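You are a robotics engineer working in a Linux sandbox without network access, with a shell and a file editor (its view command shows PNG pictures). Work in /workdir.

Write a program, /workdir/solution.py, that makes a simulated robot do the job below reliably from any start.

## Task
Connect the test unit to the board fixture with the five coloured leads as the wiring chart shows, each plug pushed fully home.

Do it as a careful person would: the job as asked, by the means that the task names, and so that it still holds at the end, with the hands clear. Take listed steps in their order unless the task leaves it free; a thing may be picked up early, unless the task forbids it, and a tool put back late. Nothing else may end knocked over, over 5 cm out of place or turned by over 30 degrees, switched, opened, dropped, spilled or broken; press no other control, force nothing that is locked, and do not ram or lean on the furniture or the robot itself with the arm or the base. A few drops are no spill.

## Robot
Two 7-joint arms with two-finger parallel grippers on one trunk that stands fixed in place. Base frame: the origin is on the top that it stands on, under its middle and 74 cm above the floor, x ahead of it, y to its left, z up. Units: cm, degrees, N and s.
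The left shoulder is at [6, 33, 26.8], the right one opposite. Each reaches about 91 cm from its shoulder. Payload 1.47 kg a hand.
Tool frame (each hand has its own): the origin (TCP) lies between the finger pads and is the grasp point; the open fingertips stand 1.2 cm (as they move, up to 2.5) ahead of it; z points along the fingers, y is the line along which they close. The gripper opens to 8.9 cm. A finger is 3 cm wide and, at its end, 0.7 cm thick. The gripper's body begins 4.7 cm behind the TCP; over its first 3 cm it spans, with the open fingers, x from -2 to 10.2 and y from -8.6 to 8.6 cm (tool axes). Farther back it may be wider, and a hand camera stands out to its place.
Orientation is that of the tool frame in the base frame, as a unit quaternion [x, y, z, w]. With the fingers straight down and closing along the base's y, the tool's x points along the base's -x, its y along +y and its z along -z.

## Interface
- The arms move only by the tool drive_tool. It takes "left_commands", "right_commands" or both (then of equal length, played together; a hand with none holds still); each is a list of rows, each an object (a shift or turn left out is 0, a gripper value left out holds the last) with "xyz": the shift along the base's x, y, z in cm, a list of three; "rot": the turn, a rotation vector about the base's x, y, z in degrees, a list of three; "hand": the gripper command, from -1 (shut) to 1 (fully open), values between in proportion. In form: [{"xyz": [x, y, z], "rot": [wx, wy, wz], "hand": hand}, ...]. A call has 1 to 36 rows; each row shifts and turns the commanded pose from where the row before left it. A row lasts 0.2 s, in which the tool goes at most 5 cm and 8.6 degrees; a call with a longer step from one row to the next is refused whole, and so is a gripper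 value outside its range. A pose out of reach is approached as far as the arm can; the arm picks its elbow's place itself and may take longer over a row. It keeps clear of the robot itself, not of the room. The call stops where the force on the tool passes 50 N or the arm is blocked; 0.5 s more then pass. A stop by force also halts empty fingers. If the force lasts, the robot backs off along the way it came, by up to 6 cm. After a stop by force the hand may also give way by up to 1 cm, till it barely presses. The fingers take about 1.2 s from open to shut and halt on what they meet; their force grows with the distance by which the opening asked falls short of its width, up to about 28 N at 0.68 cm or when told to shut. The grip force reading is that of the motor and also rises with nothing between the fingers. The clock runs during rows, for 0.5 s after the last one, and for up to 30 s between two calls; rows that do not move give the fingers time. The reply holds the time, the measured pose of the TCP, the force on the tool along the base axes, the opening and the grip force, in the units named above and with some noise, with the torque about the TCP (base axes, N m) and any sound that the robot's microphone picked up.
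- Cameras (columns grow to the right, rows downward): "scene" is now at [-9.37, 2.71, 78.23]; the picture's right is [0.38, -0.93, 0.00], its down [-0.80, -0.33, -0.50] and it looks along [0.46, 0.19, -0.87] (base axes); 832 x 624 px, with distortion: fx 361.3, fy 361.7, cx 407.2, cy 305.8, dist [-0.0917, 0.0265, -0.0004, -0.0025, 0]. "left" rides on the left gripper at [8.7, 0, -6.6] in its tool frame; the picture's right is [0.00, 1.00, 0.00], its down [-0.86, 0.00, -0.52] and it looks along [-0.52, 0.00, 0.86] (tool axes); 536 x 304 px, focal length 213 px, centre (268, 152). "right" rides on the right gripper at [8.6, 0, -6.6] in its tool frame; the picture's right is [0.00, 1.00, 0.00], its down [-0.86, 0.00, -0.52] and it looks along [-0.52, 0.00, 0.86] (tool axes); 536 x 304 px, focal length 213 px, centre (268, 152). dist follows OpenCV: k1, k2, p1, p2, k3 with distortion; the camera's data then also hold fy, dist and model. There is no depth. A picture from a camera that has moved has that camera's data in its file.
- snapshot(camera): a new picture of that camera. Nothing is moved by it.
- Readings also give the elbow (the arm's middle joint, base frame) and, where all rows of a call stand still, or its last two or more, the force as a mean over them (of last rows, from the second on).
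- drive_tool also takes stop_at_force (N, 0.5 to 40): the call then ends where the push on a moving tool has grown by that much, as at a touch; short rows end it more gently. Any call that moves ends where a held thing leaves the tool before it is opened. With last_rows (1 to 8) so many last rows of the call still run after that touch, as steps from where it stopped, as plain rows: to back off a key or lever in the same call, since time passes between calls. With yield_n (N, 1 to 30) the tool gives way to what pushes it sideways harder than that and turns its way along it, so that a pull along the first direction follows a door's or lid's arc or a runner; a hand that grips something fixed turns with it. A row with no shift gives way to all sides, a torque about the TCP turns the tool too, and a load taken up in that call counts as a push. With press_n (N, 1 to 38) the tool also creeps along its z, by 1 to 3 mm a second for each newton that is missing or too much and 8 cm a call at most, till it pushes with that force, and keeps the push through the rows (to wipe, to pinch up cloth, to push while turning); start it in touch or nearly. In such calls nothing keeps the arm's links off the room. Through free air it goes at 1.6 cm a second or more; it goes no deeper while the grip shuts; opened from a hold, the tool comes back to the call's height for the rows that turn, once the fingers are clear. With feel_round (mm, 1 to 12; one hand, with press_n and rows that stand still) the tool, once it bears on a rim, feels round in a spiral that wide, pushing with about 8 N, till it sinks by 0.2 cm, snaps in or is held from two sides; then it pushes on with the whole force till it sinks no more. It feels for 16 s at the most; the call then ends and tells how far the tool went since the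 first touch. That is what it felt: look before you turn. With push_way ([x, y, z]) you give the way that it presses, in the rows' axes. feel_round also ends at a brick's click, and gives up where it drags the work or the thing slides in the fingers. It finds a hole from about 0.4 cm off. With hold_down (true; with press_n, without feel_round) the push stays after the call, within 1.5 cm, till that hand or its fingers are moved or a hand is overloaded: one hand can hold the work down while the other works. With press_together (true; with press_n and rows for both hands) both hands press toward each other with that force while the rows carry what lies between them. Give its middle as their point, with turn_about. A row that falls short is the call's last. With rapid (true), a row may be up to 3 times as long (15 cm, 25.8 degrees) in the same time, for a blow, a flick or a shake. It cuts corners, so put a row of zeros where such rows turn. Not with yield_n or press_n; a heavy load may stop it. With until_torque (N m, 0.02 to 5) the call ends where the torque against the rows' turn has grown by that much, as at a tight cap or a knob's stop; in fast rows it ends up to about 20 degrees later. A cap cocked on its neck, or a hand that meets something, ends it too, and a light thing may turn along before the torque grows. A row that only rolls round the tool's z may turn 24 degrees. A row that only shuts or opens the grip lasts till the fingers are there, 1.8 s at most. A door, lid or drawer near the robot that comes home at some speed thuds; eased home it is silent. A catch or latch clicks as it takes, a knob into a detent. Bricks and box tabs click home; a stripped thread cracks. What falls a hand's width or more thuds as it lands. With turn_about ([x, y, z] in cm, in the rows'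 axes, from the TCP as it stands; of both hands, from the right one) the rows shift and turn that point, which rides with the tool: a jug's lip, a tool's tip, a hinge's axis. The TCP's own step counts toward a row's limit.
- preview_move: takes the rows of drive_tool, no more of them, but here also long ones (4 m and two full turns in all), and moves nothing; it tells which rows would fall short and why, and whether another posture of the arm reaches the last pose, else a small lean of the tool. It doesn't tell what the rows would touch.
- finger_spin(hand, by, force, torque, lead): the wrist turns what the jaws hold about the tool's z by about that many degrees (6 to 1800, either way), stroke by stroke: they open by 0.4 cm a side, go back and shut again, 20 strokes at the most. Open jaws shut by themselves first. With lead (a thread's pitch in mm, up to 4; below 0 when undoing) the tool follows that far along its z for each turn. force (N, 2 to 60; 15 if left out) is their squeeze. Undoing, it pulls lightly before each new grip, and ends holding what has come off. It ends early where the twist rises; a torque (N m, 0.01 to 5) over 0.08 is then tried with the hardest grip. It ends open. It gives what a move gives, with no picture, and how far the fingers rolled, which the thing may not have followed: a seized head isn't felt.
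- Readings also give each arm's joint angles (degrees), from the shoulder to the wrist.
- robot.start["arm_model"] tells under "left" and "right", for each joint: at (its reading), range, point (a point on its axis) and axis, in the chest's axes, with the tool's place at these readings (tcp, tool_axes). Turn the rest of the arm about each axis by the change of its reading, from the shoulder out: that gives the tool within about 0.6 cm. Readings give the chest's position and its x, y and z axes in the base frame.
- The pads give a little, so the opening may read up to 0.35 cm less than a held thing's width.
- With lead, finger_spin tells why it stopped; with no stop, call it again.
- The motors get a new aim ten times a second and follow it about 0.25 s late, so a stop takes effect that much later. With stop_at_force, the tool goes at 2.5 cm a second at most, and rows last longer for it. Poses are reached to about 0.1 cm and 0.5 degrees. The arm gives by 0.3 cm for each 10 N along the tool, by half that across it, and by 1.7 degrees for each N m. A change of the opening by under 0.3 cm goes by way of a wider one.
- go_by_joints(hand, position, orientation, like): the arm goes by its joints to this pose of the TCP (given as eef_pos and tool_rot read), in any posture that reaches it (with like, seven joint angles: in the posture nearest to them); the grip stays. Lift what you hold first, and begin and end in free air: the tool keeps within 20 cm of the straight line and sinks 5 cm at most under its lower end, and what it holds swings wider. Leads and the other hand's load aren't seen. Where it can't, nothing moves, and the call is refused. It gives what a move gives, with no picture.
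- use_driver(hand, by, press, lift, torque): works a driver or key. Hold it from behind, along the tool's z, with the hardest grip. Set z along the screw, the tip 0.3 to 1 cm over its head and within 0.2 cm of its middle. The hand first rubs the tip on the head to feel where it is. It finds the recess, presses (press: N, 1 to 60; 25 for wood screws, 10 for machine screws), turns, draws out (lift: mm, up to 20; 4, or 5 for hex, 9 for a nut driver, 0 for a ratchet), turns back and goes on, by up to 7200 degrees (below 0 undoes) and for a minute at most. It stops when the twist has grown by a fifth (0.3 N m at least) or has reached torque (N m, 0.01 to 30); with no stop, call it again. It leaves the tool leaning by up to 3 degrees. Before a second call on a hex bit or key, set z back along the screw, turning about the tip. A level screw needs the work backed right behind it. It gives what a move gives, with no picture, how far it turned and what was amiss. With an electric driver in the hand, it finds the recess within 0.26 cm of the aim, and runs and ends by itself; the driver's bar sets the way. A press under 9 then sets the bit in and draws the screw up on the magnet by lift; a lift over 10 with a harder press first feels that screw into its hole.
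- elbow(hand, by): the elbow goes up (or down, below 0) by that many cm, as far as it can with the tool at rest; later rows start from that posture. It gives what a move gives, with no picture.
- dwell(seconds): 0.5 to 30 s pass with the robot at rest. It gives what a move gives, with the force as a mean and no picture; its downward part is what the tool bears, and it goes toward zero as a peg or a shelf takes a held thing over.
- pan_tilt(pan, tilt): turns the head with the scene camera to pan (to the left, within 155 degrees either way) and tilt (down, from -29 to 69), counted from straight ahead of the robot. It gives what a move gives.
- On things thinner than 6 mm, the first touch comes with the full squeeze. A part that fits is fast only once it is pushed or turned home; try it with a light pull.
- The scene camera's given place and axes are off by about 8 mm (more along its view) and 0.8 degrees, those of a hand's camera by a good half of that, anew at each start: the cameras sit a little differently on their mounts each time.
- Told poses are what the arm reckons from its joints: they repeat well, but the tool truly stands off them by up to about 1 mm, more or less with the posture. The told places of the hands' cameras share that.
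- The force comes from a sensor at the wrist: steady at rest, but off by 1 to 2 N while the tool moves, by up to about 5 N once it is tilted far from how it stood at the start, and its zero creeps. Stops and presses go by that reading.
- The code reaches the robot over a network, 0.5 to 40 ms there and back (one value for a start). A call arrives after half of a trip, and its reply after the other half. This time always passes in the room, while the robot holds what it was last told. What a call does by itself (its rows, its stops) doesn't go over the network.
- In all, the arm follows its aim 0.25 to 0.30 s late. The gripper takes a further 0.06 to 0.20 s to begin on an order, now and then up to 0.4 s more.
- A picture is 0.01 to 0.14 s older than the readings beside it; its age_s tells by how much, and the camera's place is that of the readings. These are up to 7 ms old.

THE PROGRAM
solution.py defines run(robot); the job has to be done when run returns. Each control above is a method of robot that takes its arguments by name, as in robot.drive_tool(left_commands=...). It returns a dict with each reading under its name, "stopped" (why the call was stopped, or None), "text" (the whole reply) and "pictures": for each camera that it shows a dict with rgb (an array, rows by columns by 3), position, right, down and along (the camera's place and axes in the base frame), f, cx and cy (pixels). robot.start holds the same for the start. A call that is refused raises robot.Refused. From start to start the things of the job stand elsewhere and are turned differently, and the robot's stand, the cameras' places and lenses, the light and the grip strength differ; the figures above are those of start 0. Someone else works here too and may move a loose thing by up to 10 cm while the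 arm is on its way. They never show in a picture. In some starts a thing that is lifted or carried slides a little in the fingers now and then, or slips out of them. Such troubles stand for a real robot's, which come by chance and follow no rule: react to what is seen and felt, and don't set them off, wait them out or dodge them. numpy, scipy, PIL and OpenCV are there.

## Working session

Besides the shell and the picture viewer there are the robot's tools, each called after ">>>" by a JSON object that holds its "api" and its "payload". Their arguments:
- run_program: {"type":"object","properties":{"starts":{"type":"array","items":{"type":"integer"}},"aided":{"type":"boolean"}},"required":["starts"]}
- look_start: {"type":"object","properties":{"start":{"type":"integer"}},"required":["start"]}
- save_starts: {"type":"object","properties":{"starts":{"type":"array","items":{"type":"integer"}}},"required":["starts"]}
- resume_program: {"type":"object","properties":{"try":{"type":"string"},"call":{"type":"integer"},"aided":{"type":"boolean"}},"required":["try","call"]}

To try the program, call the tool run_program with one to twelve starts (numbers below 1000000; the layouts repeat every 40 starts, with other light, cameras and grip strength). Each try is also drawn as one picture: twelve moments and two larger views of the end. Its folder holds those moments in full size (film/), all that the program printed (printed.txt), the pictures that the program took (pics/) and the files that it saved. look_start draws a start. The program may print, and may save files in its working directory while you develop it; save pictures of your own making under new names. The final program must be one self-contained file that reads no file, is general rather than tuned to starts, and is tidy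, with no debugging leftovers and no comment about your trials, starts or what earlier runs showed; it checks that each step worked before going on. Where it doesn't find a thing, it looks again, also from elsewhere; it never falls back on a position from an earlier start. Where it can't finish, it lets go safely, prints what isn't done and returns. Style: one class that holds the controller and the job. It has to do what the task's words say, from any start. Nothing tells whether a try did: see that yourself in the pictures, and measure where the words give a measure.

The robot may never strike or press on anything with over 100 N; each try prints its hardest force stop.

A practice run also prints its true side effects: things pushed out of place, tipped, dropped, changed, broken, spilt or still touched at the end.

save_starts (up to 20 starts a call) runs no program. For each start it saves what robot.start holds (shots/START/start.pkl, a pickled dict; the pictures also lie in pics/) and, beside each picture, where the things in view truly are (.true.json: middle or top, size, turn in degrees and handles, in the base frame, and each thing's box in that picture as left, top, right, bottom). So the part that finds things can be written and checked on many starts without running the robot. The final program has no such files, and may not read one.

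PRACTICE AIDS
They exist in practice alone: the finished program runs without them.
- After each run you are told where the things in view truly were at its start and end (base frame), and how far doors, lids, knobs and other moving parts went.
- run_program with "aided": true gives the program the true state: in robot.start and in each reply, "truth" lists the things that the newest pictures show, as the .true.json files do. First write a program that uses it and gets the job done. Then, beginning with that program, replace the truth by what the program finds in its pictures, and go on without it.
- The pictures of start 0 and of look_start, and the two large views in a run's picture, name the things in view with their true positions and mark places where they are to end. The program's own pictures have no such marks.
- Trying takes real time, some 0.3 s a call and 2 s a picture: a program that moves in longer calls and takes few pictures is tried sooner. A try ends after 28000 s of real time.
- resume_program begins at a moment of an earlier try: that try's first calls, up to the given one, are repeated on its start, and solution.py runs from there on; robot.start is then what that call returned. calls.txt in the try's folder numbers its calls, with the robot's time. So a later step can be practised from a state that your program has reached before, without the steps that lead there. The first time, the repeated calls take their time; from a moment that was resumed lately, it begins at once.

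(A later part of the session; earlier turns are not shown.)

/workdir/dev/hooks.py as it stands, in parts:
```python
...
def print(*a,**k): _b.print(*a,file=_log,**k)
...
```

View /workdir/view/a.png

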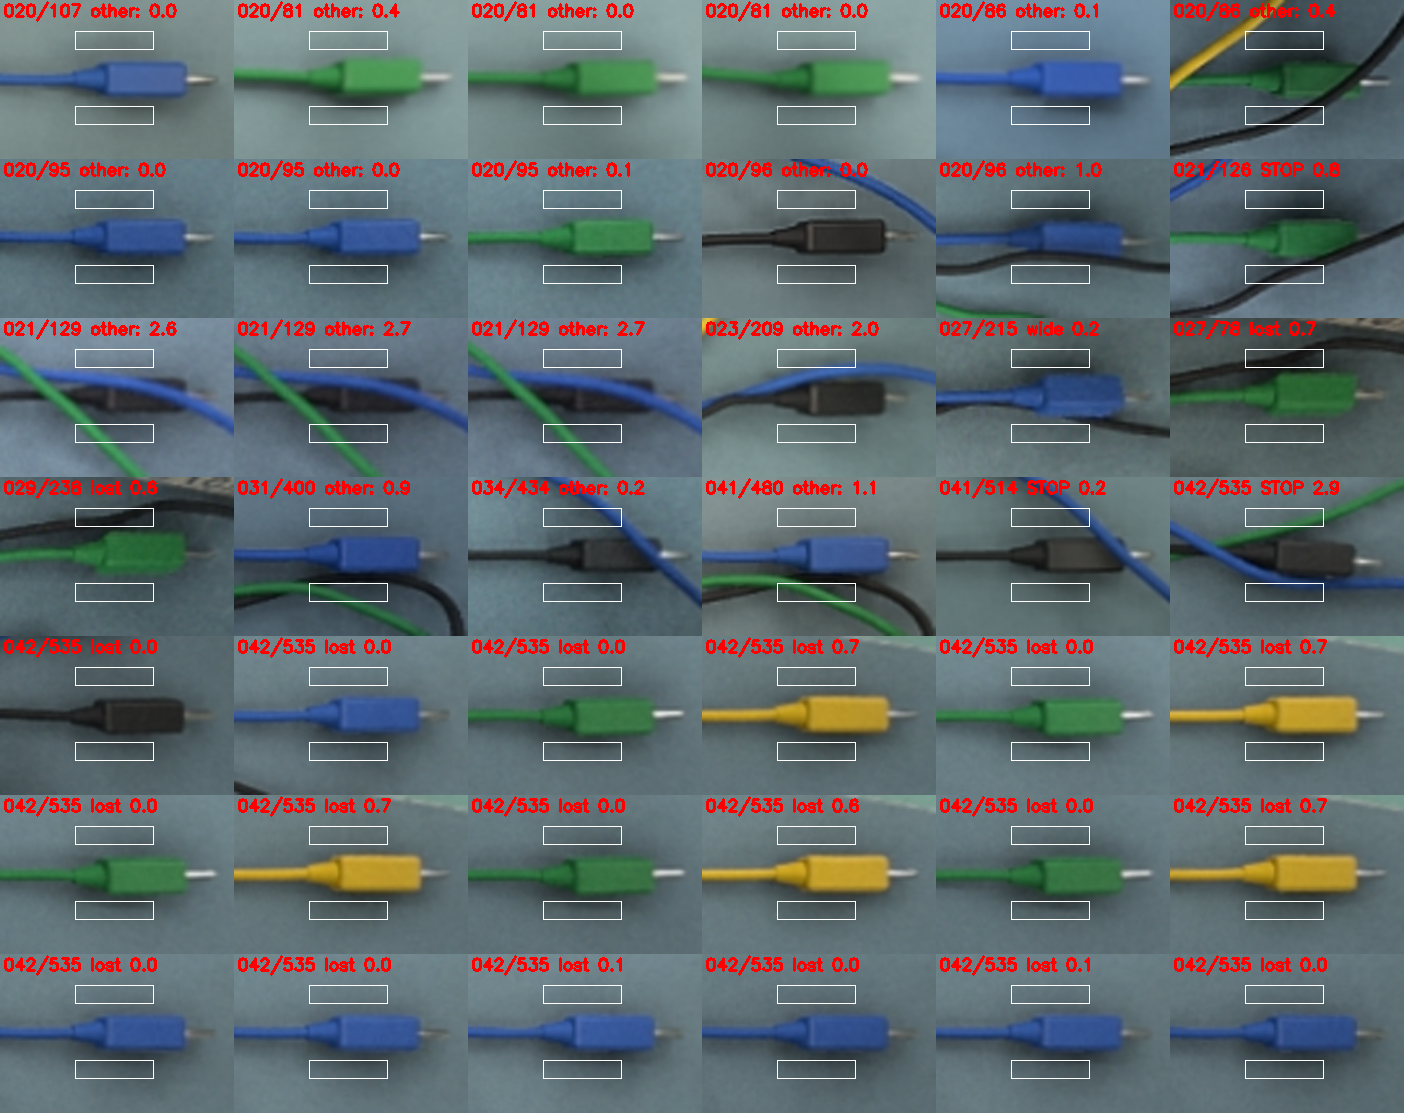

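View /workdir/view/b.png

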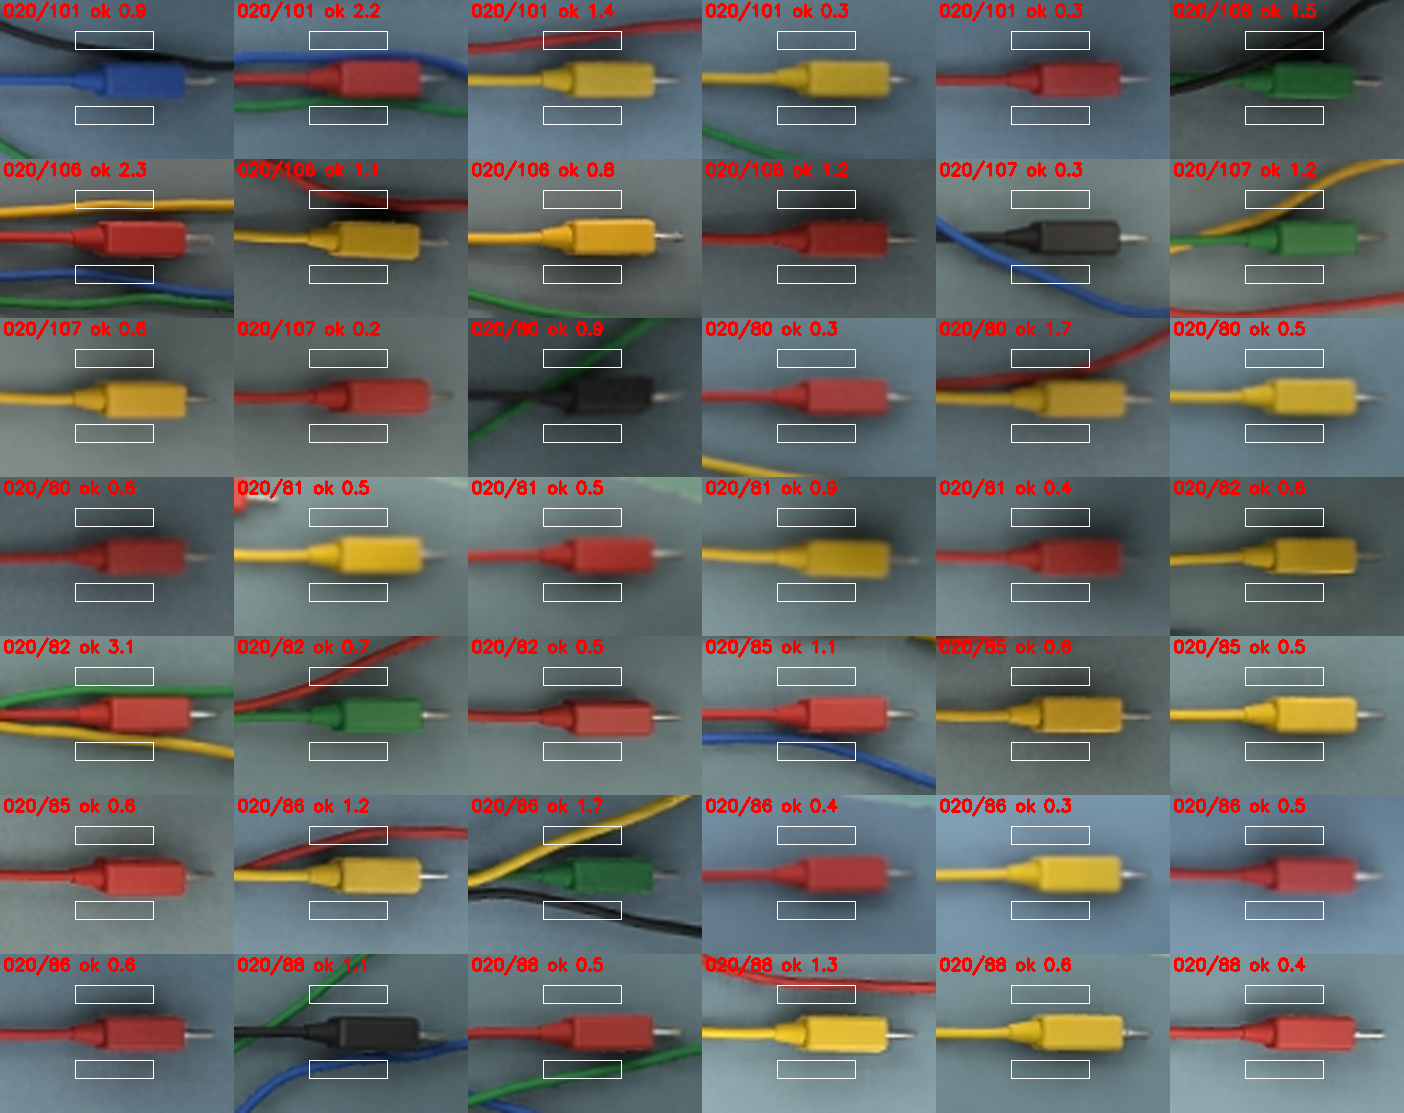

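```bash
cd /workdir/dev && grep -n "TINTS" -A3 p2_leads.py | head -30; grep -n "def coverage" -A48 p2_leads.py; grep -n "TIP_POINTS\|^HAND_POINTS" -B1 -A4 p*.py | head -40
```

```text
6:TINTS = np.array([[1.66, 0.50, 0.43], [1.97, 1.38, 0.34], [0.49, 0.95, 0.51], [0.50, 0.68, 1.15]])
7-
8-
9-def tip_ahead(opening):
--
73:    pure = TINTS / TINTS.mean(axis=1, keepdims=True) - 1
74-    size = np.linalg.norm(pure, axis=1)
75-    share = chroma @ (pure / size[:, None]).T.astype(np.float32)
76-    nearest = share.argmax(axis=2)[..., None] == np.arange(4)
--
190:    foreign = cover[[index for index in range(len(TINTS)) if index != own]].max(axis=0) > 0.4
191-    brightness = view["rgb"][pixels[:, 1], pixels[:, 0]].max(axis=1)
192-    black = (cover[own] < 0.3) & (brightness < 0.7 * np.percentile(brightness, 75))
193-    return float(foreign.mean() + (foreign | black).mean())
68:def coverage(rgb, bench_colour, scale):
69-    """For each of the five colours, how much of each pixel a lead of that colour covers. Scale is in pixels a cm."""
70-    ratio = (cv2.GaussianBlur(rgb.astype(np.float32), (0, 0), 0.5) + 4) / (bench_colour + 4).astype(np.float32)
71-    level = ratio.mean(axis=2)
72-    chroma = ratio / level[..., None] - 1
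73-    pure = TINTS / TINTS.mean(axis=1, keepdims=True) - 1
74-    size = np.linalg.norm(pure, axis=1)
75-    share = chroma @ (pure / size[:, None]).T.astype(np.float32)
76-    nearest = share.argmax(axis=2)[..., None] == np.arange(4)
77-    tinted = np.clip((share / size - 0.2) / 0.6, 0, 1) * nearest
78-
79-    def disc(size):
80-        return cv2.getStructuringElement(cv2.MORPH_ELLIPSE, (int(size * scale) | 1,) * 2)
81-
82-    def against_ground(size):
83-        ground = cv2.morphologyEx(cv2.GaussianBlur(level, (0, 0), 0.7), cv2.MORPH_CLOSE, disc(size))
84-        return level / np.minimum(ground, 1.1)
85-
86-    # Shadows keep the bench's blue cast and are soft; black plastic is neutral, and a cable is a sharp line.
87-    coloured = np.clip(2 * cv2.dilate(tinted.max(axis=2).astype(np.float32), np.ones((3, 3))), 0, 1)
88-    warmth = cv2.GaussianBlur(chroma[..., 0] - chroma[..., 2], (0, 0), 0.5)
89-    plain = ((coloured < 0.1) & (np.abs(level - 1) < 0.3) & (np.abs(warmth) < 0.14)).astype(np.float32)
90-    window = (int(5 * scale),) * 2
91-    warmth -= cv2.blur(warmth * plain, window) / (cv2.blur(plain, window) + 0.02)
92-    shade = against_ground(3.2)
93-    solid = np.clip(14 * warmth + 5 * (0.6 - shade), 0, 1) * np.clip((0.9 - shade) / 0.15, 0, 1) * (1 - coloured)
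94-    thin = np.clip((0.82 - against_ground(0.9)) / 0.2, 0, 1) * np.clip((warmth + 0.15) / 0.1, 0, 1) * (1 - coloured)
95-    bulky = cv2.dilate(cv2.erode((solid > 0.5).astype(np.uint8), disc(0.7)), disc(2.2))
96-    dark = np.maximum(solid, thin * (1 - bulky) * np.clip((0.85 - level) / 0.15, 0, 1))
97-    return np.concatenate([tinted.transpose(2, 0, 1), dark[None]]).astype(np.float32)
98-
99-
100-def plug_hulls():
101-    """The plug's body, sleeve and first bit of cable as convex point sets: x toward the pin, from the body's middle."""
102-    def ring(x, radius):
103-        angle = np.arange(8) * np.pi / 4
104-        return np.stack([np.full(8, x), radius * np.cos(angle), radius * np.sin(angle)], axis=1)
105-
106-    half = np.array([BODY_LENGTH / 2, BODY_HALF, BODY_HALF])
107-    signs = np.array(list(itertools.product((-1, 1), repeat=3)))
108-    body = np.concatenate([signs * (half - 0.1 * (1 - axis)) for axis in np.eye(3)])
109-    back, neck = -half[0], -half[0] - SLEEVE_LENGTH
110-    return [body, np.r_[ring(back, 0.44), ring(neck, 0.3)],
111-            np.r_[ring(neck, CABLE_RADIUS), ring(neck - 0.8, CABLE_RADIUS)]]
112-
113-
114-PLUG_HULLS = plug_hulls()
115-
116-
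p2_leads.py-40-
p2_leads.py:41:HAND_POINTS = {opening: hand_points(opening) for opening in (0, GRASP_OPENING)}
p2_leads.py:42:TIP_POINTS = np.array(list(itertools.product(
p2_leads.py-43-    np.linspace(-FINGER_HALF, FINGER_HALF, 9), np.linspace(-1, 1, 11) * (GRASP_OPENING / 2 + 0.75), [TIP_AHEAD])))
p2_leads.py-44-
p2_leads.py-45-
p2_leads.py-46-def raised(pose, height):
--
p7_plan.py-31-        axes = tool_axes(pose)
p7_plan.py:32:        tips = pose[:3] + TIP_POINTS @ axes.T
p7_plan.py-33-        floor = np.where(self.on_map(room, tips) < 0.2, 2 * CABLE_RADIUS + 0.07, gap)
p7_plan.py-34-        return raised(pose, pose[2] + (floor - tips[:, 2]).max())
p7_plan.py-35-
p7_plan.py-36-    def plug_grasp(self, plug, room, style):
```

```bash
cd /workdir && for x in "041_start514 251.0" "021_start126 278.7" "034_start434 250.8" "027_start215 123.1" "023_start209 421.2" "031_start400 226.7"; do set -- $x; echo == $1; awk -v t=$2 '$2>=t-0.1 && $2<t+8' runs/$1/calls.txt | tr '\n' ';'; echo; grep -n -A5 "\[$2\]" runs/$1/log.txt | cut -c1-150 | tail -4; done
cp solution.py dev/last_dev.py
cat > solution.py <<'E'
def run(robot):
    s = robot.start
    hand = min(("left", "right"), key=lambda h: s[h + "_eef_pos"][2])
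    def show(tag, s):
        print(tag, s["t"], s[hand + "_eef_pos"], "o", s[hand + "_opening"], "ff", s[hand + "_finger_force"], s[hand + "_wrist_force"], s[hand + "_torque"], (s.get("stopped") or "")[:90])
    show("start", s)
    for o in (1.9, 1.6, 1.3, 1.0, 0.7, 0):
        s = robot.drive_tool(**{hand + "_commands": [{"hand": 2 * o / 8.9 - 1}, {}]})
        show(o, s)
        robot.snapshot(camera=hand)
E
```

```text
== 041_start514
136 251.0 s drive_tool;137 251.0 s snapshot;138 252.8 s drive_tool;139 255.4 s drive_tool;140 256.5 s drive_tool;141 256.6 s snapshot;
107-  [252.8] l ->[13.36 12.48  4.76] h-99 e[ 0.03 -0.   -0.01] F[0.2, 0.1, 0.1] o2.19 q[  -8   17   12  129   -6   35 -136]   
108-  [255.4] l ->[13.45 12.41  3.31] h-98 e[0.05 0.12 0.34] F[-0.4, 0.6, 0.6] o2.19 q[  -8   19   12  130   -7   32 -134] NOT-ARRIVED stopped in row 
109-  [256.5] l ->[13.57 12.66  3.83] h-98 e[ 0.26 -0.09  0.52] F[-1.88, -0.31, 5.06] o0.09 q[  -8   18   12  130   -7   32 -135] NOT-ARRIVED stopped 
110-caught 0.0 0.09
== 021_start126
150 278.7 s drive_tool;151 278.7 s snapshot;152 280.8 s drive_tool;153 283.4 s drive_tool;154 284.7 s drive_tool;155 284.8 s snapshot;
117-  [280.8] r ->[-10.    12.68   4.73] h85 e[ 0.01  0.07 -0.04] F[0.3, 0.3, 0.6] o2.24 q[ 73  16 -13 131   6  34  16]   
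118-  [283.4] r ->[-10.08  12.75   2.99] h85 e[ 0.01 -0.03  0.02] F[-0.2, 0.4, 1.4] o2.24 q[ 72  18 -12 132   7  31  14]   
119-  [284.7] r ->[-10.07  12.76   3.03] h84 e[0.01 0.   0.04] F[-1.16, 1.25, 1.4] o1.36 q[ 72  18 -12 132   7  31  14] NOT-ARRIVED stopped in row 1 (
120-  [287.0] r ->[-8.72 12.73  4.22] h85 e[-0.23  0.04 -4.58] F[-3.7, 1.0, 0.1] o1.4 q[ 71  18 -12 129   7  34  14] NOT-ARRIVED stopped in row 3 (rig
== 034_start434
130 250.8 s drive_tool;131 250.8 s snapshot;132 252.6 s drive_tool;133 255.3 s drive_tool;134 256.8 s drive_tool;135 256.8 s snapshot;
104-  [252.6] l ->[13.17 12.76  4.81] h-100 e[ 0.04 -0.    0.04] F[-0.9, -0.5, 0.1] o2.2 q[  -7   17   11  129   -6   34 -137]   
105-  [255.3] l ->[13.25 12.68  3.06] h-101 e[0.04 0.11 0.09] F[-1.2, 0.6, 2.5] o2.24 q[  -7   19   10  129   -7   32 -137]   
106-  [256.8] l ->[13.2  12.79  3.17] h-101 e[ 0.04 -0.11  0.11] F[-1.24, 1.03, 2.79] o1.4 q[  -7   19   10  129   -7   32 -137] NOT-ARRIVED stopped i
107-  [260.4] l ->[11.79 12.24  8.58] h-101 e[-0.11  0.25 -0.22] F[-1.7, 3.9, -1.6] o1.44 q[  -7   10   12  131   -4   40 -138]   
== 027_start215
73 123.1 s drive_tool;74 123.1 s snapshot;75 124.8 s drive_tool;76 127.6 s drive_tool;77 129.1 s drive_tool;78 129.1 s snapshot;79 130.8 s drive_tool;
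54-  [124.8] r ->[-18.68   6.83   4.56] h75 e[ 0.07 -0.03 -0.02] F[0.0, 0.1, 0.1] o2.15 q[ 90   5 -20 149  20  23  22]   
55-  [127.6] r ->[-18.69   6.5    2.88] h75 e[-0.05 -0.02  0.1 ] F[1.1, 0.1, 2.5] o2.15 q[ 90   8 -18 148  25  20  19]   
56-  [129.1] r ->[-18.69   6.55   2.83] h75 e[ 0.04 -0.04 -0.05] F[0.64, -0.83, 2.96] o1.68 q[ 89   8 -18 148  25  20  18]   
57-caught 0.0 1.68
== 023_start209
222 421.2 s drive_tool;223 421.3 s snapshot;224 423.2 s drive_tool;225 425.7 s drive_tool;
192-  [423.2] l ->[17.65 10.38  4.75] h-34 e[ 0.04 -0.08 -0.02] F[0.5, -0.3, 0.4] o2.18 q[  8   9   0 140   0  31 -72]   
193-  [425.7] l ->[17.76 10.33  2.97] h-34 e[0.08 0.03 0.  ] F[0.4, -0.1, 0.5] o2.18 q[  8  12   0 141   0  28 -72]   
194-  [431.6] l ->[17.76 10.35  2.97] h-34 e[ 0.01 -0.01  0.  ] F[0.82, -0.51, 0.4] o1.4 q[  8  12   0 141   0  28 -72]   
195-caught 0.36 1.4
== 031_start400
118 226.7 s drive_tool;119 226.8 s snapshot;120 228.6 s drive_tool;121 231.1 s drive_tool;
93-  [228.6] l ->[12.76 12.64  4.75] h-79 e[ 0.11 -0.02 -0.02] F[-0.2, 0.1, -0.3] o2.17 q[  -4   16    8  130   -4   34 -117]   
94-  [231.1] l ->[12.73 12.51  3.11] h-80 e[-0.    0.05  0.14] F[-0.5, 0.1, 2.5] o2.17 q[  -4   18    8  130   -4   31 -117]   
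95-  [237.1] l ->[12.69 12.49  3.09] h-80 e[-0.04 -0.01 -0.02] F[-1.49, 1.4, 3.17] o1.33 q[  -3   18    8  130   -5   32 -117]   
96-  [240.9] l ->[11.18 12.83  8.41] h-80 e[ 0.01 -0.05 -0.39] F[0.4, 0.1, -0.9] o1.29 q[  -3   10    9  131   -3   39 -116] NOT-ARRIVED stopped in ro
```

>>> {"api": "resume_program", "payload": {"try": "runs/042_start535", "call": 119}}

```text
start 535: the program ran to its end; ended at 231 s after 12 calls; force stops 0; side effects: wj black lead b is still touched; wj blue lead is still touched; picture: runs/043_start535/film.png
truly, at the start (base frame, cm): yellow test lead middle [44.1, 6.2, 0.3]; yellow plug middle [25.5, -9.3, 0.7], turned 83.0 degrees; yellow plug middle [62.6, 21.7, 0.7], turned 23.0 degrees; red test lead middle [35.3, 6.7, 0.3]; red plug middle [16.3, -8.3, 0.7], turned 33.0 degrees; red plug middle [54.3, 21.7, 0.7], turned -2.0 degrees; green test lead middle [42.0, 24.3, 0.3]; green plug middle [21.9, 11.0, 0.7], turned -109.0 degrees; green plug middle [61.7, 38.3, 0.7], turned 23.0 degrees; black test lead middle [26.8, 11.6, 0.3]; black plug middle [8.4, -4.0, 0.7], turned -7.0 degrees; black plug middle [44.2, 28.4, 0.7], turned 50.0 degrees; blue test lead middle [34.4, 21.5, 0.5]; blue plug middle [16.8, 4.9, 0.9], turned -42.0 degrees; blue plug middle [52.4, 37.3, 0.7], turned 104.0 degrees; wiring chart middle [40.6, 72.0, 13.3], turned 21.0 degrees
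truly, at the end (base frame, cm): yellow test lead middle [44.1, 6.2, 0.3]; yellow plug middle [25.5, -9.3, 0.7], turned 83.0 degrees; yellow plug middle [62.6, 21.7, 0.7], turned 23.0 degrees; red test lead middle [30.1, 5.4, 1.1]; red plug middle [13.4, -10.2, 0.7], turned 125.0 degrees; red plug middle [31.6, 24.8, 4.0], turned 137.0 degrees; green test lead middle [43.2, 24.2, 0.9]; green plug middle [24.7, 17.9, 4.0], turned -129.0 degrees; black test lead middle [27.3, 11.1, 0.3]; black plug middle [8.4, -4.0, 0.7], turned -132.0 degrees; black plug middle [44.9, 27.5, 0.7], turned 49.0 degrees; blue test lead middle [38.4, 18.8, 1.3]; blue plug middle [22.0, 15.2, 4.0], turned -129.0 degrees; blue plug middle [51.2, 37.3, 0.7], turned 26.0 degrees; wiring chart middle [40.6, 72.0, 13.3], turned 21.0 degrees
start 209.6 [44.06, 26.72, 3.05] o 2.2 ff 0.0 [-0.1, -0.4, -0.3] [0.05, 0.0, 0.0] 
1.9 210.5 [44.08, 26.72, 3.06] o 1.88 ff 0.1 [-0.2, -0.2, -0.2] [0.03, -0.02, 0.0] 
1.6 211.5 [44.08, 26.72, 3.05] o 2.68 ff 0.0 [-0.2, -0.4, -0.4] [0.06, -0.03, 0.0] 
1.3 213.2 [44.09, 26.71, 3.05] o 1.56 ff 8.1 [0.0, -0.3, -0.3] [0.03, -0.01, 0.0] 
1.0 219.0 [44.09, 26.71, 3.04] o 1.44 ff 14.0 [0.0, -0.4, -0.4] [0.05, -0.02, 0.0] 
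0.7 225.7 [44.1, 26.7, 3.04] o 1.4 ff 17.9 [0.2, -0.4, -0.2] [0.06, 0.0, 0.0] 
0 231.4 [44.1, 26.7, 3.04] o 1.32 ff 28.1 [0.1, -0.5, -0.3] [0.03, 0.01, 0.0]
```

```bash
cd /workdir && sed -i 's/for o in (1.9, 1.6, 1.3, 1.0, 0.7, 0)/for o in (0,)/; s/, {}\]})/, {}, {}]})/' solution.py && cat solution.py
```

```text
def run(robot):
    s = robot.start
    hand = min(("left", "right"), key=lambda h: s[h + "_eef_pos"][2])
    def show(tag, s):
        print(tag, s["t"], s[hand + "_eef_pos"], "o", s[hand + "_opening"], "ff", s[hand + "_finger_force"], s[hand + "_wrist_force"], s[hand + "_torque"], (s.get("stopped") or "")[:90])
    show("start", s)
    for o in (0,):
        s = robot.drive_tool(**{hand + "_commands": [{"hand": 2 * o / 8.9 - 1}, {}, {}]})
        show(o, s)
        robot.snapshot(camera=hand)
```

>>> {"api": "resume_program", "payload": {"try": "runs/042_start535", "call": 119}}

```text
start 535: the program ran to its end; ended at 211 s after 2 calls; force stops 1, the hardest at 180 N; side effects: none; picture: runs/044_start535/film.png
truly, at the start (base frame, cm): yellow test lead middle [44.1, 6.2, 0.3]; yellow plug middle [25.5, -9.3, 0.7], turned 83.0 degrees; yellow plug middle [62.6, 21.7, 0.7], turned 23.0 degrees; red test lead middle [35.3, 6.7, 0.3]; red plug middle [16.3, -8.3, 0.7], turned 33.0 degrees; red plug middle [54.3, 21.7, 0.7], turned -2.0 degrees; green test lead middle [42.0, 24.3, 0.3]; green plug middle [21.9, 11.0, 0.7], turned -109.0 degrees; green plug middle [61.7, 38.3, 0.7], turned 23.0 degrees; black test lead middle [26.8, 11.6, 0.3]; black plug middle [8.4, -4.0, 0.7], turned -7.0 degrees; black plug middle [44.2, 28.4, 0.7], turned 50.0 degrees; blue test lead middle [34.4, 21.5, 0.5]; blue plug middle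 [16.8, 4.9, 0.9], turned -42.0 degrees; blue plug middle [52.4, 37.3, 0.7], turned 104.0 degrees; wiring chart middle [40.6, 72.0, 13.3], turned 21.0 degrees
truly, at the end (base frame, cm): yellow test lead middle [44.1, 6.2, 0.3]; yellow plug middle [25.5, -9.3, 0.7], turned 83.0 degrees; yellow plug middle [62.6, 21.7, 0.7], turned 23.0 degrees; red test lead middle [30.1, 5.4, 1.0]; red plug middle [13.4, -10.2, 0.7], turned 128.0 degrees; red plug middle [31.6, 24.8, 4.0], turned 151.0 degrees; green test lead middle [41.7, 26.7, 1.0]; green plug middle [24.7, 17.9, 4.0], turned -141.0 degrees; green plug middle [61.7, 37.3, 0.7], turned -92.0 degrees; black test lead middle [37.6, 24.2, 0.7]; black plug middle [22.5, 5.6, 0.7], turned -45.0 degrees; black plug middle [46.5, 46.1, 0.7], turned 171.0 degrees; blue test lead middle [38.7, 23.6, 1.1]; blue plug middle [22.0, 15.2, 4.0], turned 71.0 degrees; blue plug middle [50.6, 43.9, 0.7], turned -61.0 degrees
start 209.6 [44.06, 26.72, 3.05] o 2.2 ff 0.0 [-0.1, -0.4, -0.3] [0.05, 0.0, 0.0] 
0 210.9 [50.85, 22.05, 8.65] o 0.0 ff 0.1 [-7.3, 4.9, -12.3] [-0.51, -1.22, -0.11] stopped in row 1 (left hand): the force on the tool passed its limit at 180 N (the reading
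```

```bash
cd /workdir && cat > solution.py <<'E'
def run(robot):
    s = robot.start
    hand = min(("left", "right"), key=lambda h: s[h + "_eef_pos"][2])
    def show(tag, s):
        print(tag, s["t"], s[hand + "_eef_pos"], "o", s[hand + "_opening"], "ff", s[hand + "_finger_force"], s[hand + "_wrist_force"], s[hand + "_torque"], (s.get("stopped") or "")[:90])
    show("start", s)
    for o in (1.7, 1.2, 0.8, 0):
        s = robot.drive_tool(**{hand + "_commands": [{"hand": 2 * o / 8.9 - 1}, {}]})
        show(o, s)
        robot.snapshot(camera=hand)
E
```

```text
(no output)
```

>>> {"api": "resume_program", "payload": {"try": "runs/042_start535", "call": 119}}

```text
start 535: the program ran to its end; ended at 223 s after 8 calls; force stops 0; side effects: wj black lead b is still touched; wj blue lead is still touched; picture: runs/045_start535/film.png
truly, at the start (base frame, cm): yellow test lead middle [44.1, 6.2, 0.3]; yellow plug middle [25.5, -9.3, 0.7], turned 83.0 degrees; yellow plug middle [62.6, 21.7, 0.7], turned 23.0 degrees; red test lead middle [35.3, 6.7, 0.3]; red plug middle [16.3, -8.3, 0.7], turned 33.0 degrees; red plug middle [54.3, 21.7, 0.7], turned -2.0 degrees; green test lead middle [42.0, 24.3, 0.3]; green plug middle [21.9, 11.0, 0.7], turned -109.0 degrees; green plug middle [61.7, 38.3, 0.7], turned 23.0 degrees; black test lead middle [26.8, 11.6, 0.3]; black plug middle [8.4, -4.0, 0.7], turned -7.0 degrees; black plug middle [44.2, 28.4, 0.7], turned 50.0 degrees; blue test lead middle [34.4, 21.5, 0.5]; blue plug middle [16.8, 4.9, 0.9], turned -42.0 degrees; blue plug middle [52.4, 37.3, 0.7], turned 104.0 degrees; wiring chart middle [40.6, 72.0, 13.3], turned 21.0 degrees
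truly, at the end (base frame, cm): yellow test lead middle [44.1, 6.2, 0.3]; yellow plug middle [25.5, -9.3, 0.7], turned 83.0 degrees; yellow plug middle [62.6, 21.7, 0.7], turned 23.0 degrees; red test lead middle [30.1, 5.4, 1.0]; red plug middle [13.4, -10.2, 0.7], turned 126.0 degrees; red plug middle [31.6, 24.8, 4.0], turned 137.0 degrees; green test lead middle [43.3, 24.2, 1.0]; green plug middle [24.7, 17.9, 4.0], turned -127.0 degrees; black test lead middle [27.3, 11.1, 0.3]; black plug middle [8.4, -4.0, 0.7], turned -124.0 degrees; black plug middle [44.9, 27.5, 0.8], turned 64.0 degrees; blue test lead middle [38.3, 18.8, 1.3]; blue plug middle [22.0, 15.2, 4.0], turned -111.0 degrees; blue plug middle [51.6, 36.9, 0.7], turned -61.0 degrees; wiring chart middle [40.6, 72.0, 13.3], turned 21.0 degrees
start 209.6 [44.06, 26.72, 3.05] o 2.2 ff 0.0 [-0.1, -0.4, -0.3] [0.05, 0.0, 0.0] 
1.7 210.7 [44.03, 26.7, 3.03] o 1.72 ff 0.7 [0.0, -0.3, -0.2] [0.04, -0.02, 0.0] 
1.2 211.9 [44.04, 26.7, 3.03] o 1.48 ff 8.0 [0.0, -0.4, -0.4] [0.04, -0.03, 0.0] 
0.8 217.7 [44.04, 26.7, 3.03] o 1.36 ff 14.8 [-0.2, -0.6, -0.1] [0.08, -0.03, 0.01] 
0 223.4 [44.05, 26.69, 3.11] o 1.28 ff 27.5 [0.0, -0.5, -0.5] [0.06, -0.03, -0.23]
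```

>>> {"api": "resume_program", "payload": {"try": "runs/041_start514", "call": 139}}

```text
start 514: the program ran to its end; ended at 261 s after 8 calls; force stops 0; side effects: wj black lead b is still touched; wj blue lead is still touched; picture: runs/046_start514/film.png
truly, at the start (base frame, cm): yellow test lead middle [49.9, 10.9, 0.3]; yellow plug middle [34.1, -7.4, 0.7], turned 92.0 degrees; yellow plug middle [65.8, 29.2, 0.7], turned 33.0 degrees; red test lead middle [36.0, 9.6, 0.3]; red plug middle [18.4, -6.3, 0.7], turned 118.0 degrees; red plug middle [55.4, 23.2, 0.7], turned -10.0 degrees; green test lead middle [44.5, 18.1, 0.5]; green plug middle [25.2, 3.5, 0.7], turned 32.0 degrees; green plug middle [62.8, 33.9, 0.7], turned 96.0 degrees; black test lead middle [36.4, 13.5, 0.5]; black plug middle [25.5, -7.9, 0.7], turned 50.0 degrees; black plug middle [51.2, 31.9, 0.7], turned 122.0 degrees; blue test lead middle [32.1, 23.0, 0.3]; blue plug middle [14.7, 6.1, 0.7], turned 17.0 degrees; blue plug middle [49.4, 39.9, 0.7], turned 47.0 degrees; wiring chart middle [46.7, 79.6, 13.3], turned 29.0 degrees
truly, at the end (base frame, cm): yellow test lead middle [49.9, 10.9, 0.3]; yellow plug middle [34.1, -7.4, 0.7], turned 92.0 degrees; yellow plug middle [65.8, 29.2, 0.7], turned 33.0 degrees; red test lead middle [34.2, 11.7, 1.3]; red plug middle [18.7, -6.2, 0.7], turned 133.0 degrees; red plug middle [38.7, 31.8, 4.0], turned 151.0 degrees; green test lead middle [51.4, 24.7, 1.0]; green plug middle [31.8, 24.9, 4.0], turned -111.0 degrees; green plug middle [68.3, 39.9, 0.7], turned -37.0 degrees; black test lead middle [37.4, 13.4, 0.7]; black plug middle [25.8, -7.6, 0.8], turned 157.0 degrees; black plug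 middle [53.0, 31.6, 0.7], turned -50.0 degrees; blue test lead middle [46.6, 25.4, 1.8]; blue plug middle [29.1, 22.3, 4.0], turned -139.0 degrees; blue plug middle [49.5, 42.6, 4.0], turned 35.0 degrees
start 255.4 [52.55, 30.14, 3.33] o 2.19 ff 0.3 [-0.4, 0.6, 0.6] [0.02, -0.02, 0.01] stopped in row 10 (left hand): the force on the tool changed by as much as was asked; the 
1.7 257.1 [52.57, 30.16, 3.35] o 1.72 ff 1.2 [-0.1, -0.1, 0.0] [0.04, 0.0, 0.01] 
1.2 258.3 [52.57, 30.19, 3.36] o 1.48 ff 8.9 [-0.1, 0.0, -0.1] [0.03, -0.01, 0.01] stopped in row 2 (left hand): the held thing left the tool; the commanded pose is now the 
0.8 259.7 [52.78, 30.09, 3.83] o 0.77 ff 0.0 [0.4, -1.1, 1.2] [0.01, 0.0, 0.0] stopped in row 2 (left hand): the held thing left the tool; the commanded pose is now the 
0 261.3 [52.8, 30.13, 3.84] o 0.27 ff 28.0 [-0.3, -0.3, 2.6] [0.06, 0.05, -0.01]
```

>>> {"api": "resume_program", "payload": {"try": "runs/021_start126", "call": 153}}

```text
start 126: the program ran to its end; ended at 294 s after 8 calls; force stops 0; side effects: wj green lead a is still touched; wj black lead is still touched; picture: runs/047_start126/film.png
truly, at the start (base frame, cm): yellow test lead middle [47.7, 13.6, 0.3]; yellow plug middle [31.3, -4.3, 0.7], turned 48.0 degrees; yellow plug middle [64.0, 31.4, 0.7], turned 38.0 degrees; red test lead middle [32.4, -2.5, 0.3]; red plug middle [12.7, -16.5, 0.7], turned 36.0 degrees; red plug middle [52.3, 11.4, 0.7], turned 9.0 degrees; green test lead middle [40.8, 30.2, 0.3]; green plug middle [27.2, 10.6, 0.7], turned 67.0 degrees; green plug middle [57.0, 48.0, 0.7], turned -155.0 degrees; black test lead middle [32.3, 10.3, 0.3]; black plug middle [15.3, -6.8, 0.7], turned 26.0 degrees; black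 plug middle [49.4, 27.5, 0.7], turned 51.0 degrees; blue test lead middle [35.5, 22.2, 0.3]; blue plug middle [16.8, 6.8, 0.7], turned 37.0 degrees; blue plug middle [54.2, 37.5, 0.7], turned 44.0 degrees
truly, at the end (base frame, cm): yellow test lead middle [47.7, 13.6, 0.3]; yellow plug middle [31.3, -4.3, 0.7], turned 48.0 degrees; yellow plug middle [64.0, 31.4, 0.7], turned 37.0 degrees; red test lead middle [32.4, -2.5, 0.3]; red plug middle [12.7, -16.5, 0.7], turned 31.0 degrees; red plug middle [52.3, 11.4, 0.7], turned 6.0 degrees; green test lead middle [43.9, 19.4, 1.3]; green plug middle [28.3, 5.6, 0.7], turned -8.0 degrees; green plug middle [39.7, 32.9, 4.0], turned 140.0 degrees; black test lead middle [34.4, 12.6, 1.8]; black plug middle [16.7, 9.8, 4.0], turned 131.0 degrees; black plug middle [37.0, 30.2, 4.0], turned 37.0 degrees; blue test lead middle [39.7, 18.1, 1.7]; blue plug middle [22.0, 15.2, 4.0], turned -135.0 degrees; blue plug middle [42.4, 35.5, 4.0], turned -165.0 degrees; wiring chart middle [42.0, 67.2, 13.3], turned 31.0 degrees
start 283.4 [29.2, 6.13, 2.99] o 2.24 ff 0.4 [-0.2, 0.4, 1.4] [-0.06, 0.04, -0.01] 
1.7 284.5 [29.19, 6.13, 3.0] o 1.72 ff 1.9 [-0.6, 0.3, 0.8] [-0.06, 0.03, -0.02] 
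1.2 285.8 [29.18, 6.13, 3.0] o 1.52 ff 8.0 [-0.5, 0.5, 0.3] [-0.08, 0.02, -0.02] 
0.8 287.8 [29.16, 6.14, 3.0] o 1.44 ff 25.8 [-0.7, 0.3, 0.7] [-0.05, -0.03, -0.03] 
0 293.6 [29.15, 6.13, 3.0] o 1.44 ff 26.0 [-0.8, 0.1, 0.4] [-0.06, -0.01, -0.01]
```

>>> {"api": "resume_program", "payload": {"try": "runs/034_start434", "call": 133}}

```text
start 434: the program ran to its end; ended at 269 s after 8 calls; force stops 0; side effects: wj black lead b is still touched; wj blue lead is still touched; picture: runs/048_start434/film.png
truly, at the start (base frame, cm): yellow test lead middle [49.9, 10.9, 0.3]; yellow plug middle [34.1, -7.4, 0.7], turned 92.0 degrees; yellow plug middle [65.8, 29.2, 0.7], turned 33.0 degrees; red test lead middle [36.0, 9.6, 0.3]; red plug middle [18.4, -6.3, 0.7], turned 118.0 degrees; red plug middle [55.4, 23.2, 0.7], turned -10.0 degrees; green test lead middle [44.5, 18.1, 0.5]; green plug middle [25.2, 3.5, 0.7], turned 32.0 degrees; green plug middle [62.8, 33.9, 0.7], turned 96.0 degrees; black test lead middle [36.4, 13.5, 0.5]; black plug middle [25.5, -7.9, 0.7], turned 50.0 degrees; black plug middle [51.2, 31.9, 0.7], turned 122.0 degrees; blue test lead middle [32.1, 23.0, 0.3]; blue plug middle [14.7, 6.1, 0.7], turned 17.0 degrees; blue plug middle [49.4, 39.9, 0.7], turned 47.0 degrees; wiring chart middle [46.7, 79.6, 13.3], turned 29.0 degrees
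truly, at the end (base frame, cm): yellow test lead middle [49.9, 10.9, 0.3]; yellow plug middle [34.1, -7.4, 0.7], turned 92.0 degrees; yellow plug middle [65.8, 29.2, 0.7], turned 33.0 degrees; red test lead middle [34.0, 11.5, 1.4]; red plug middle [18.5, -6.4, 0.7], turned 135.0 degrees; red plug middle [38.7, 31.9, 4.0], turned 89.0 degrees; green test lead middle [51.5, 25.3, 1.0]; green plug middle [31.8, 24.9, 4.0], turned -117.0 degrees; green plug middle [68.7, 40.4, 0.7], turned -46.0 degrees; black test lead middle [37.2, 13.0, 0.7]; black plug middle [25.4, -7.8, 0.7], turned 26.0 degrees; black plug middle [53.4, 30.3, 0.7], turned -53.0 degrees; blue test lead middle [46.5, 24.9, 1.7]; blue plug middle [29.1, 22.3, 4.0], turned -147.0 degrees; blue plug middle [49.4, 42.6, 4.0], turned -6.0 degrees
start 255.3 [52.72, 29.76, 3.06] o 2.24 ff 0.6 [-1.2, 0.6, 2.5] [0.19, -0.2, 0.02] 
1.7 256.5 [52.69, 29.68, 3.04] o 1.76 ff 1.6 [-0.5, 0.2, 1.0] [0.1, -0.12, 0.03] 
1.2 257.9 [52.69, 29.71, 3.04] o 1.48 ff 8.8 [-0.8, 0.7, 0.1] [0.08, -0.13, 0.03] 
0.8 263.7 [52.71, 29.65, 3.06] o 1.44 ff 16.5 [-0.7, 0.7, 0.3] [0.12, -0.15, 0.02] 
0 269.4 [52.77, 29.66, 3.14] o 1.4 ff 28.1 [-0.5, 0.1, 2.5] [0.15, -0.21, 0.02]
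```

>>> {"api": "resume_program", "payload": {"try": "runs/042_start535", "call": 97}}

```text
start 535: the program ran to its end; ended at 171 s after 8 calls; force stops 0; side effects: wj red lead b is still touched; picture: runs/049_start535/film.png
truly, at the start (base frame, cm): yellow test lead middle [44.1, 6.2, 0.3]; yellow plug middle [25.5, -9.3, 0.7], turned 83.0 degrees; yellow plug middle [62.6, 21.7, 0.7], turned 23.0 degrees; red test lead middle [35.3, 6.7, 0.3]; red plug middle [16.3, -8.3, 0.7], turned 33.0 degrees; red plug middle [54.3, 21.7, 0.7], turned -2.0 degrees; green test lead middle [42.0, 24.3, 0.3]; green plug middle [21.9, 11.0, 0.7], turned -109.0 degrees; green plug middle [61.7, 38.3, 0.7], turned 23.0 degrees; black test lead middle [26.8, 11.6, 0.3]; black plug middle [8.4, -4.0, 0.7], turned -7.0 degrees; black plug middle [44.2, 28.4, 0.7], turned 50.0 degrees; blue test lead middle [34.4, 21.5, 0.5]; blue plug middle [16.8, 4.9, 0.9], turned -42.0 degrees; blue plug middle [52.4, 37.3, 0.7], turned 104.0 degrees; wiring chart middle [40.6, 72.0, 13.3], turned 21.0 degrees
truly, at the end (base frame, cm): yellow test lead middle [44.1, 6.2, 0.3]; yellow plug middle [25.5, -9.3, 0.7], turned 83.0 degrees; yellow plug middle [62.6, 21.7, 0.7], turned 23.0 degrees; red test lead middle [35.3, 6.7, 0.3]; red plug middle [16.3, -8.3, 0.7], turned 33.0 degrees; red plug middle [54.3, 21.7, 0.7], turned -146.0 degrees; green test lead middle [43.2, 24.1, 1.0]; green plug middle [24.7, 17.9, 4.0], turned -126.0 degrees; green plug middle [62.1, 38.7, 0.7], turned -53.0 degrees; black test lead middle [27.2, 11.1, 0.3]; black plug middle [8.4, -4.0, 0.7], turned -143.0 degrees; black plug middle [44.8, 27.5, 0.7], turned 52.0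 degrees; blue test lead middle [38.5, 18.8, 1.3]; blue plug middle [22.0, 15.2, 4.0], turned -80.0 degrees; blue plug middle [51.7, 36.8, 0.7], turned -16.0 degrees
start 166.6 [53.48, 21.13, 2.92] o 1.32 ff 27.9 [-0.1, -0.3, -0.2] [0.05, 0.0, 0.0] 
1.7 167.8 [53.48, 21.13, 2.91] o 1.68 ff 0.1 [-0.1, -0.3, -0.3] [0.04, -0.01, 0.0] 
1.2 168.9 [53.48, 21.13, 2.91] o 1.32 ff 2.3 [-0.1, -0.4, -0.3] [0.06, -0.02, 0.0] 
0.8 170.1 [53.48, 21.13, 2.91] o 1.28 ff 12.7 [-0.1, -0.4, -0.3] [0.05, -0.01, 0.0] 
0 171.3 [53.48, 21.13, 2.91] o 1.28 ff 27.8 [-0.1, -0.3, -0.3] [0.03, -0.01, 0.0]
```

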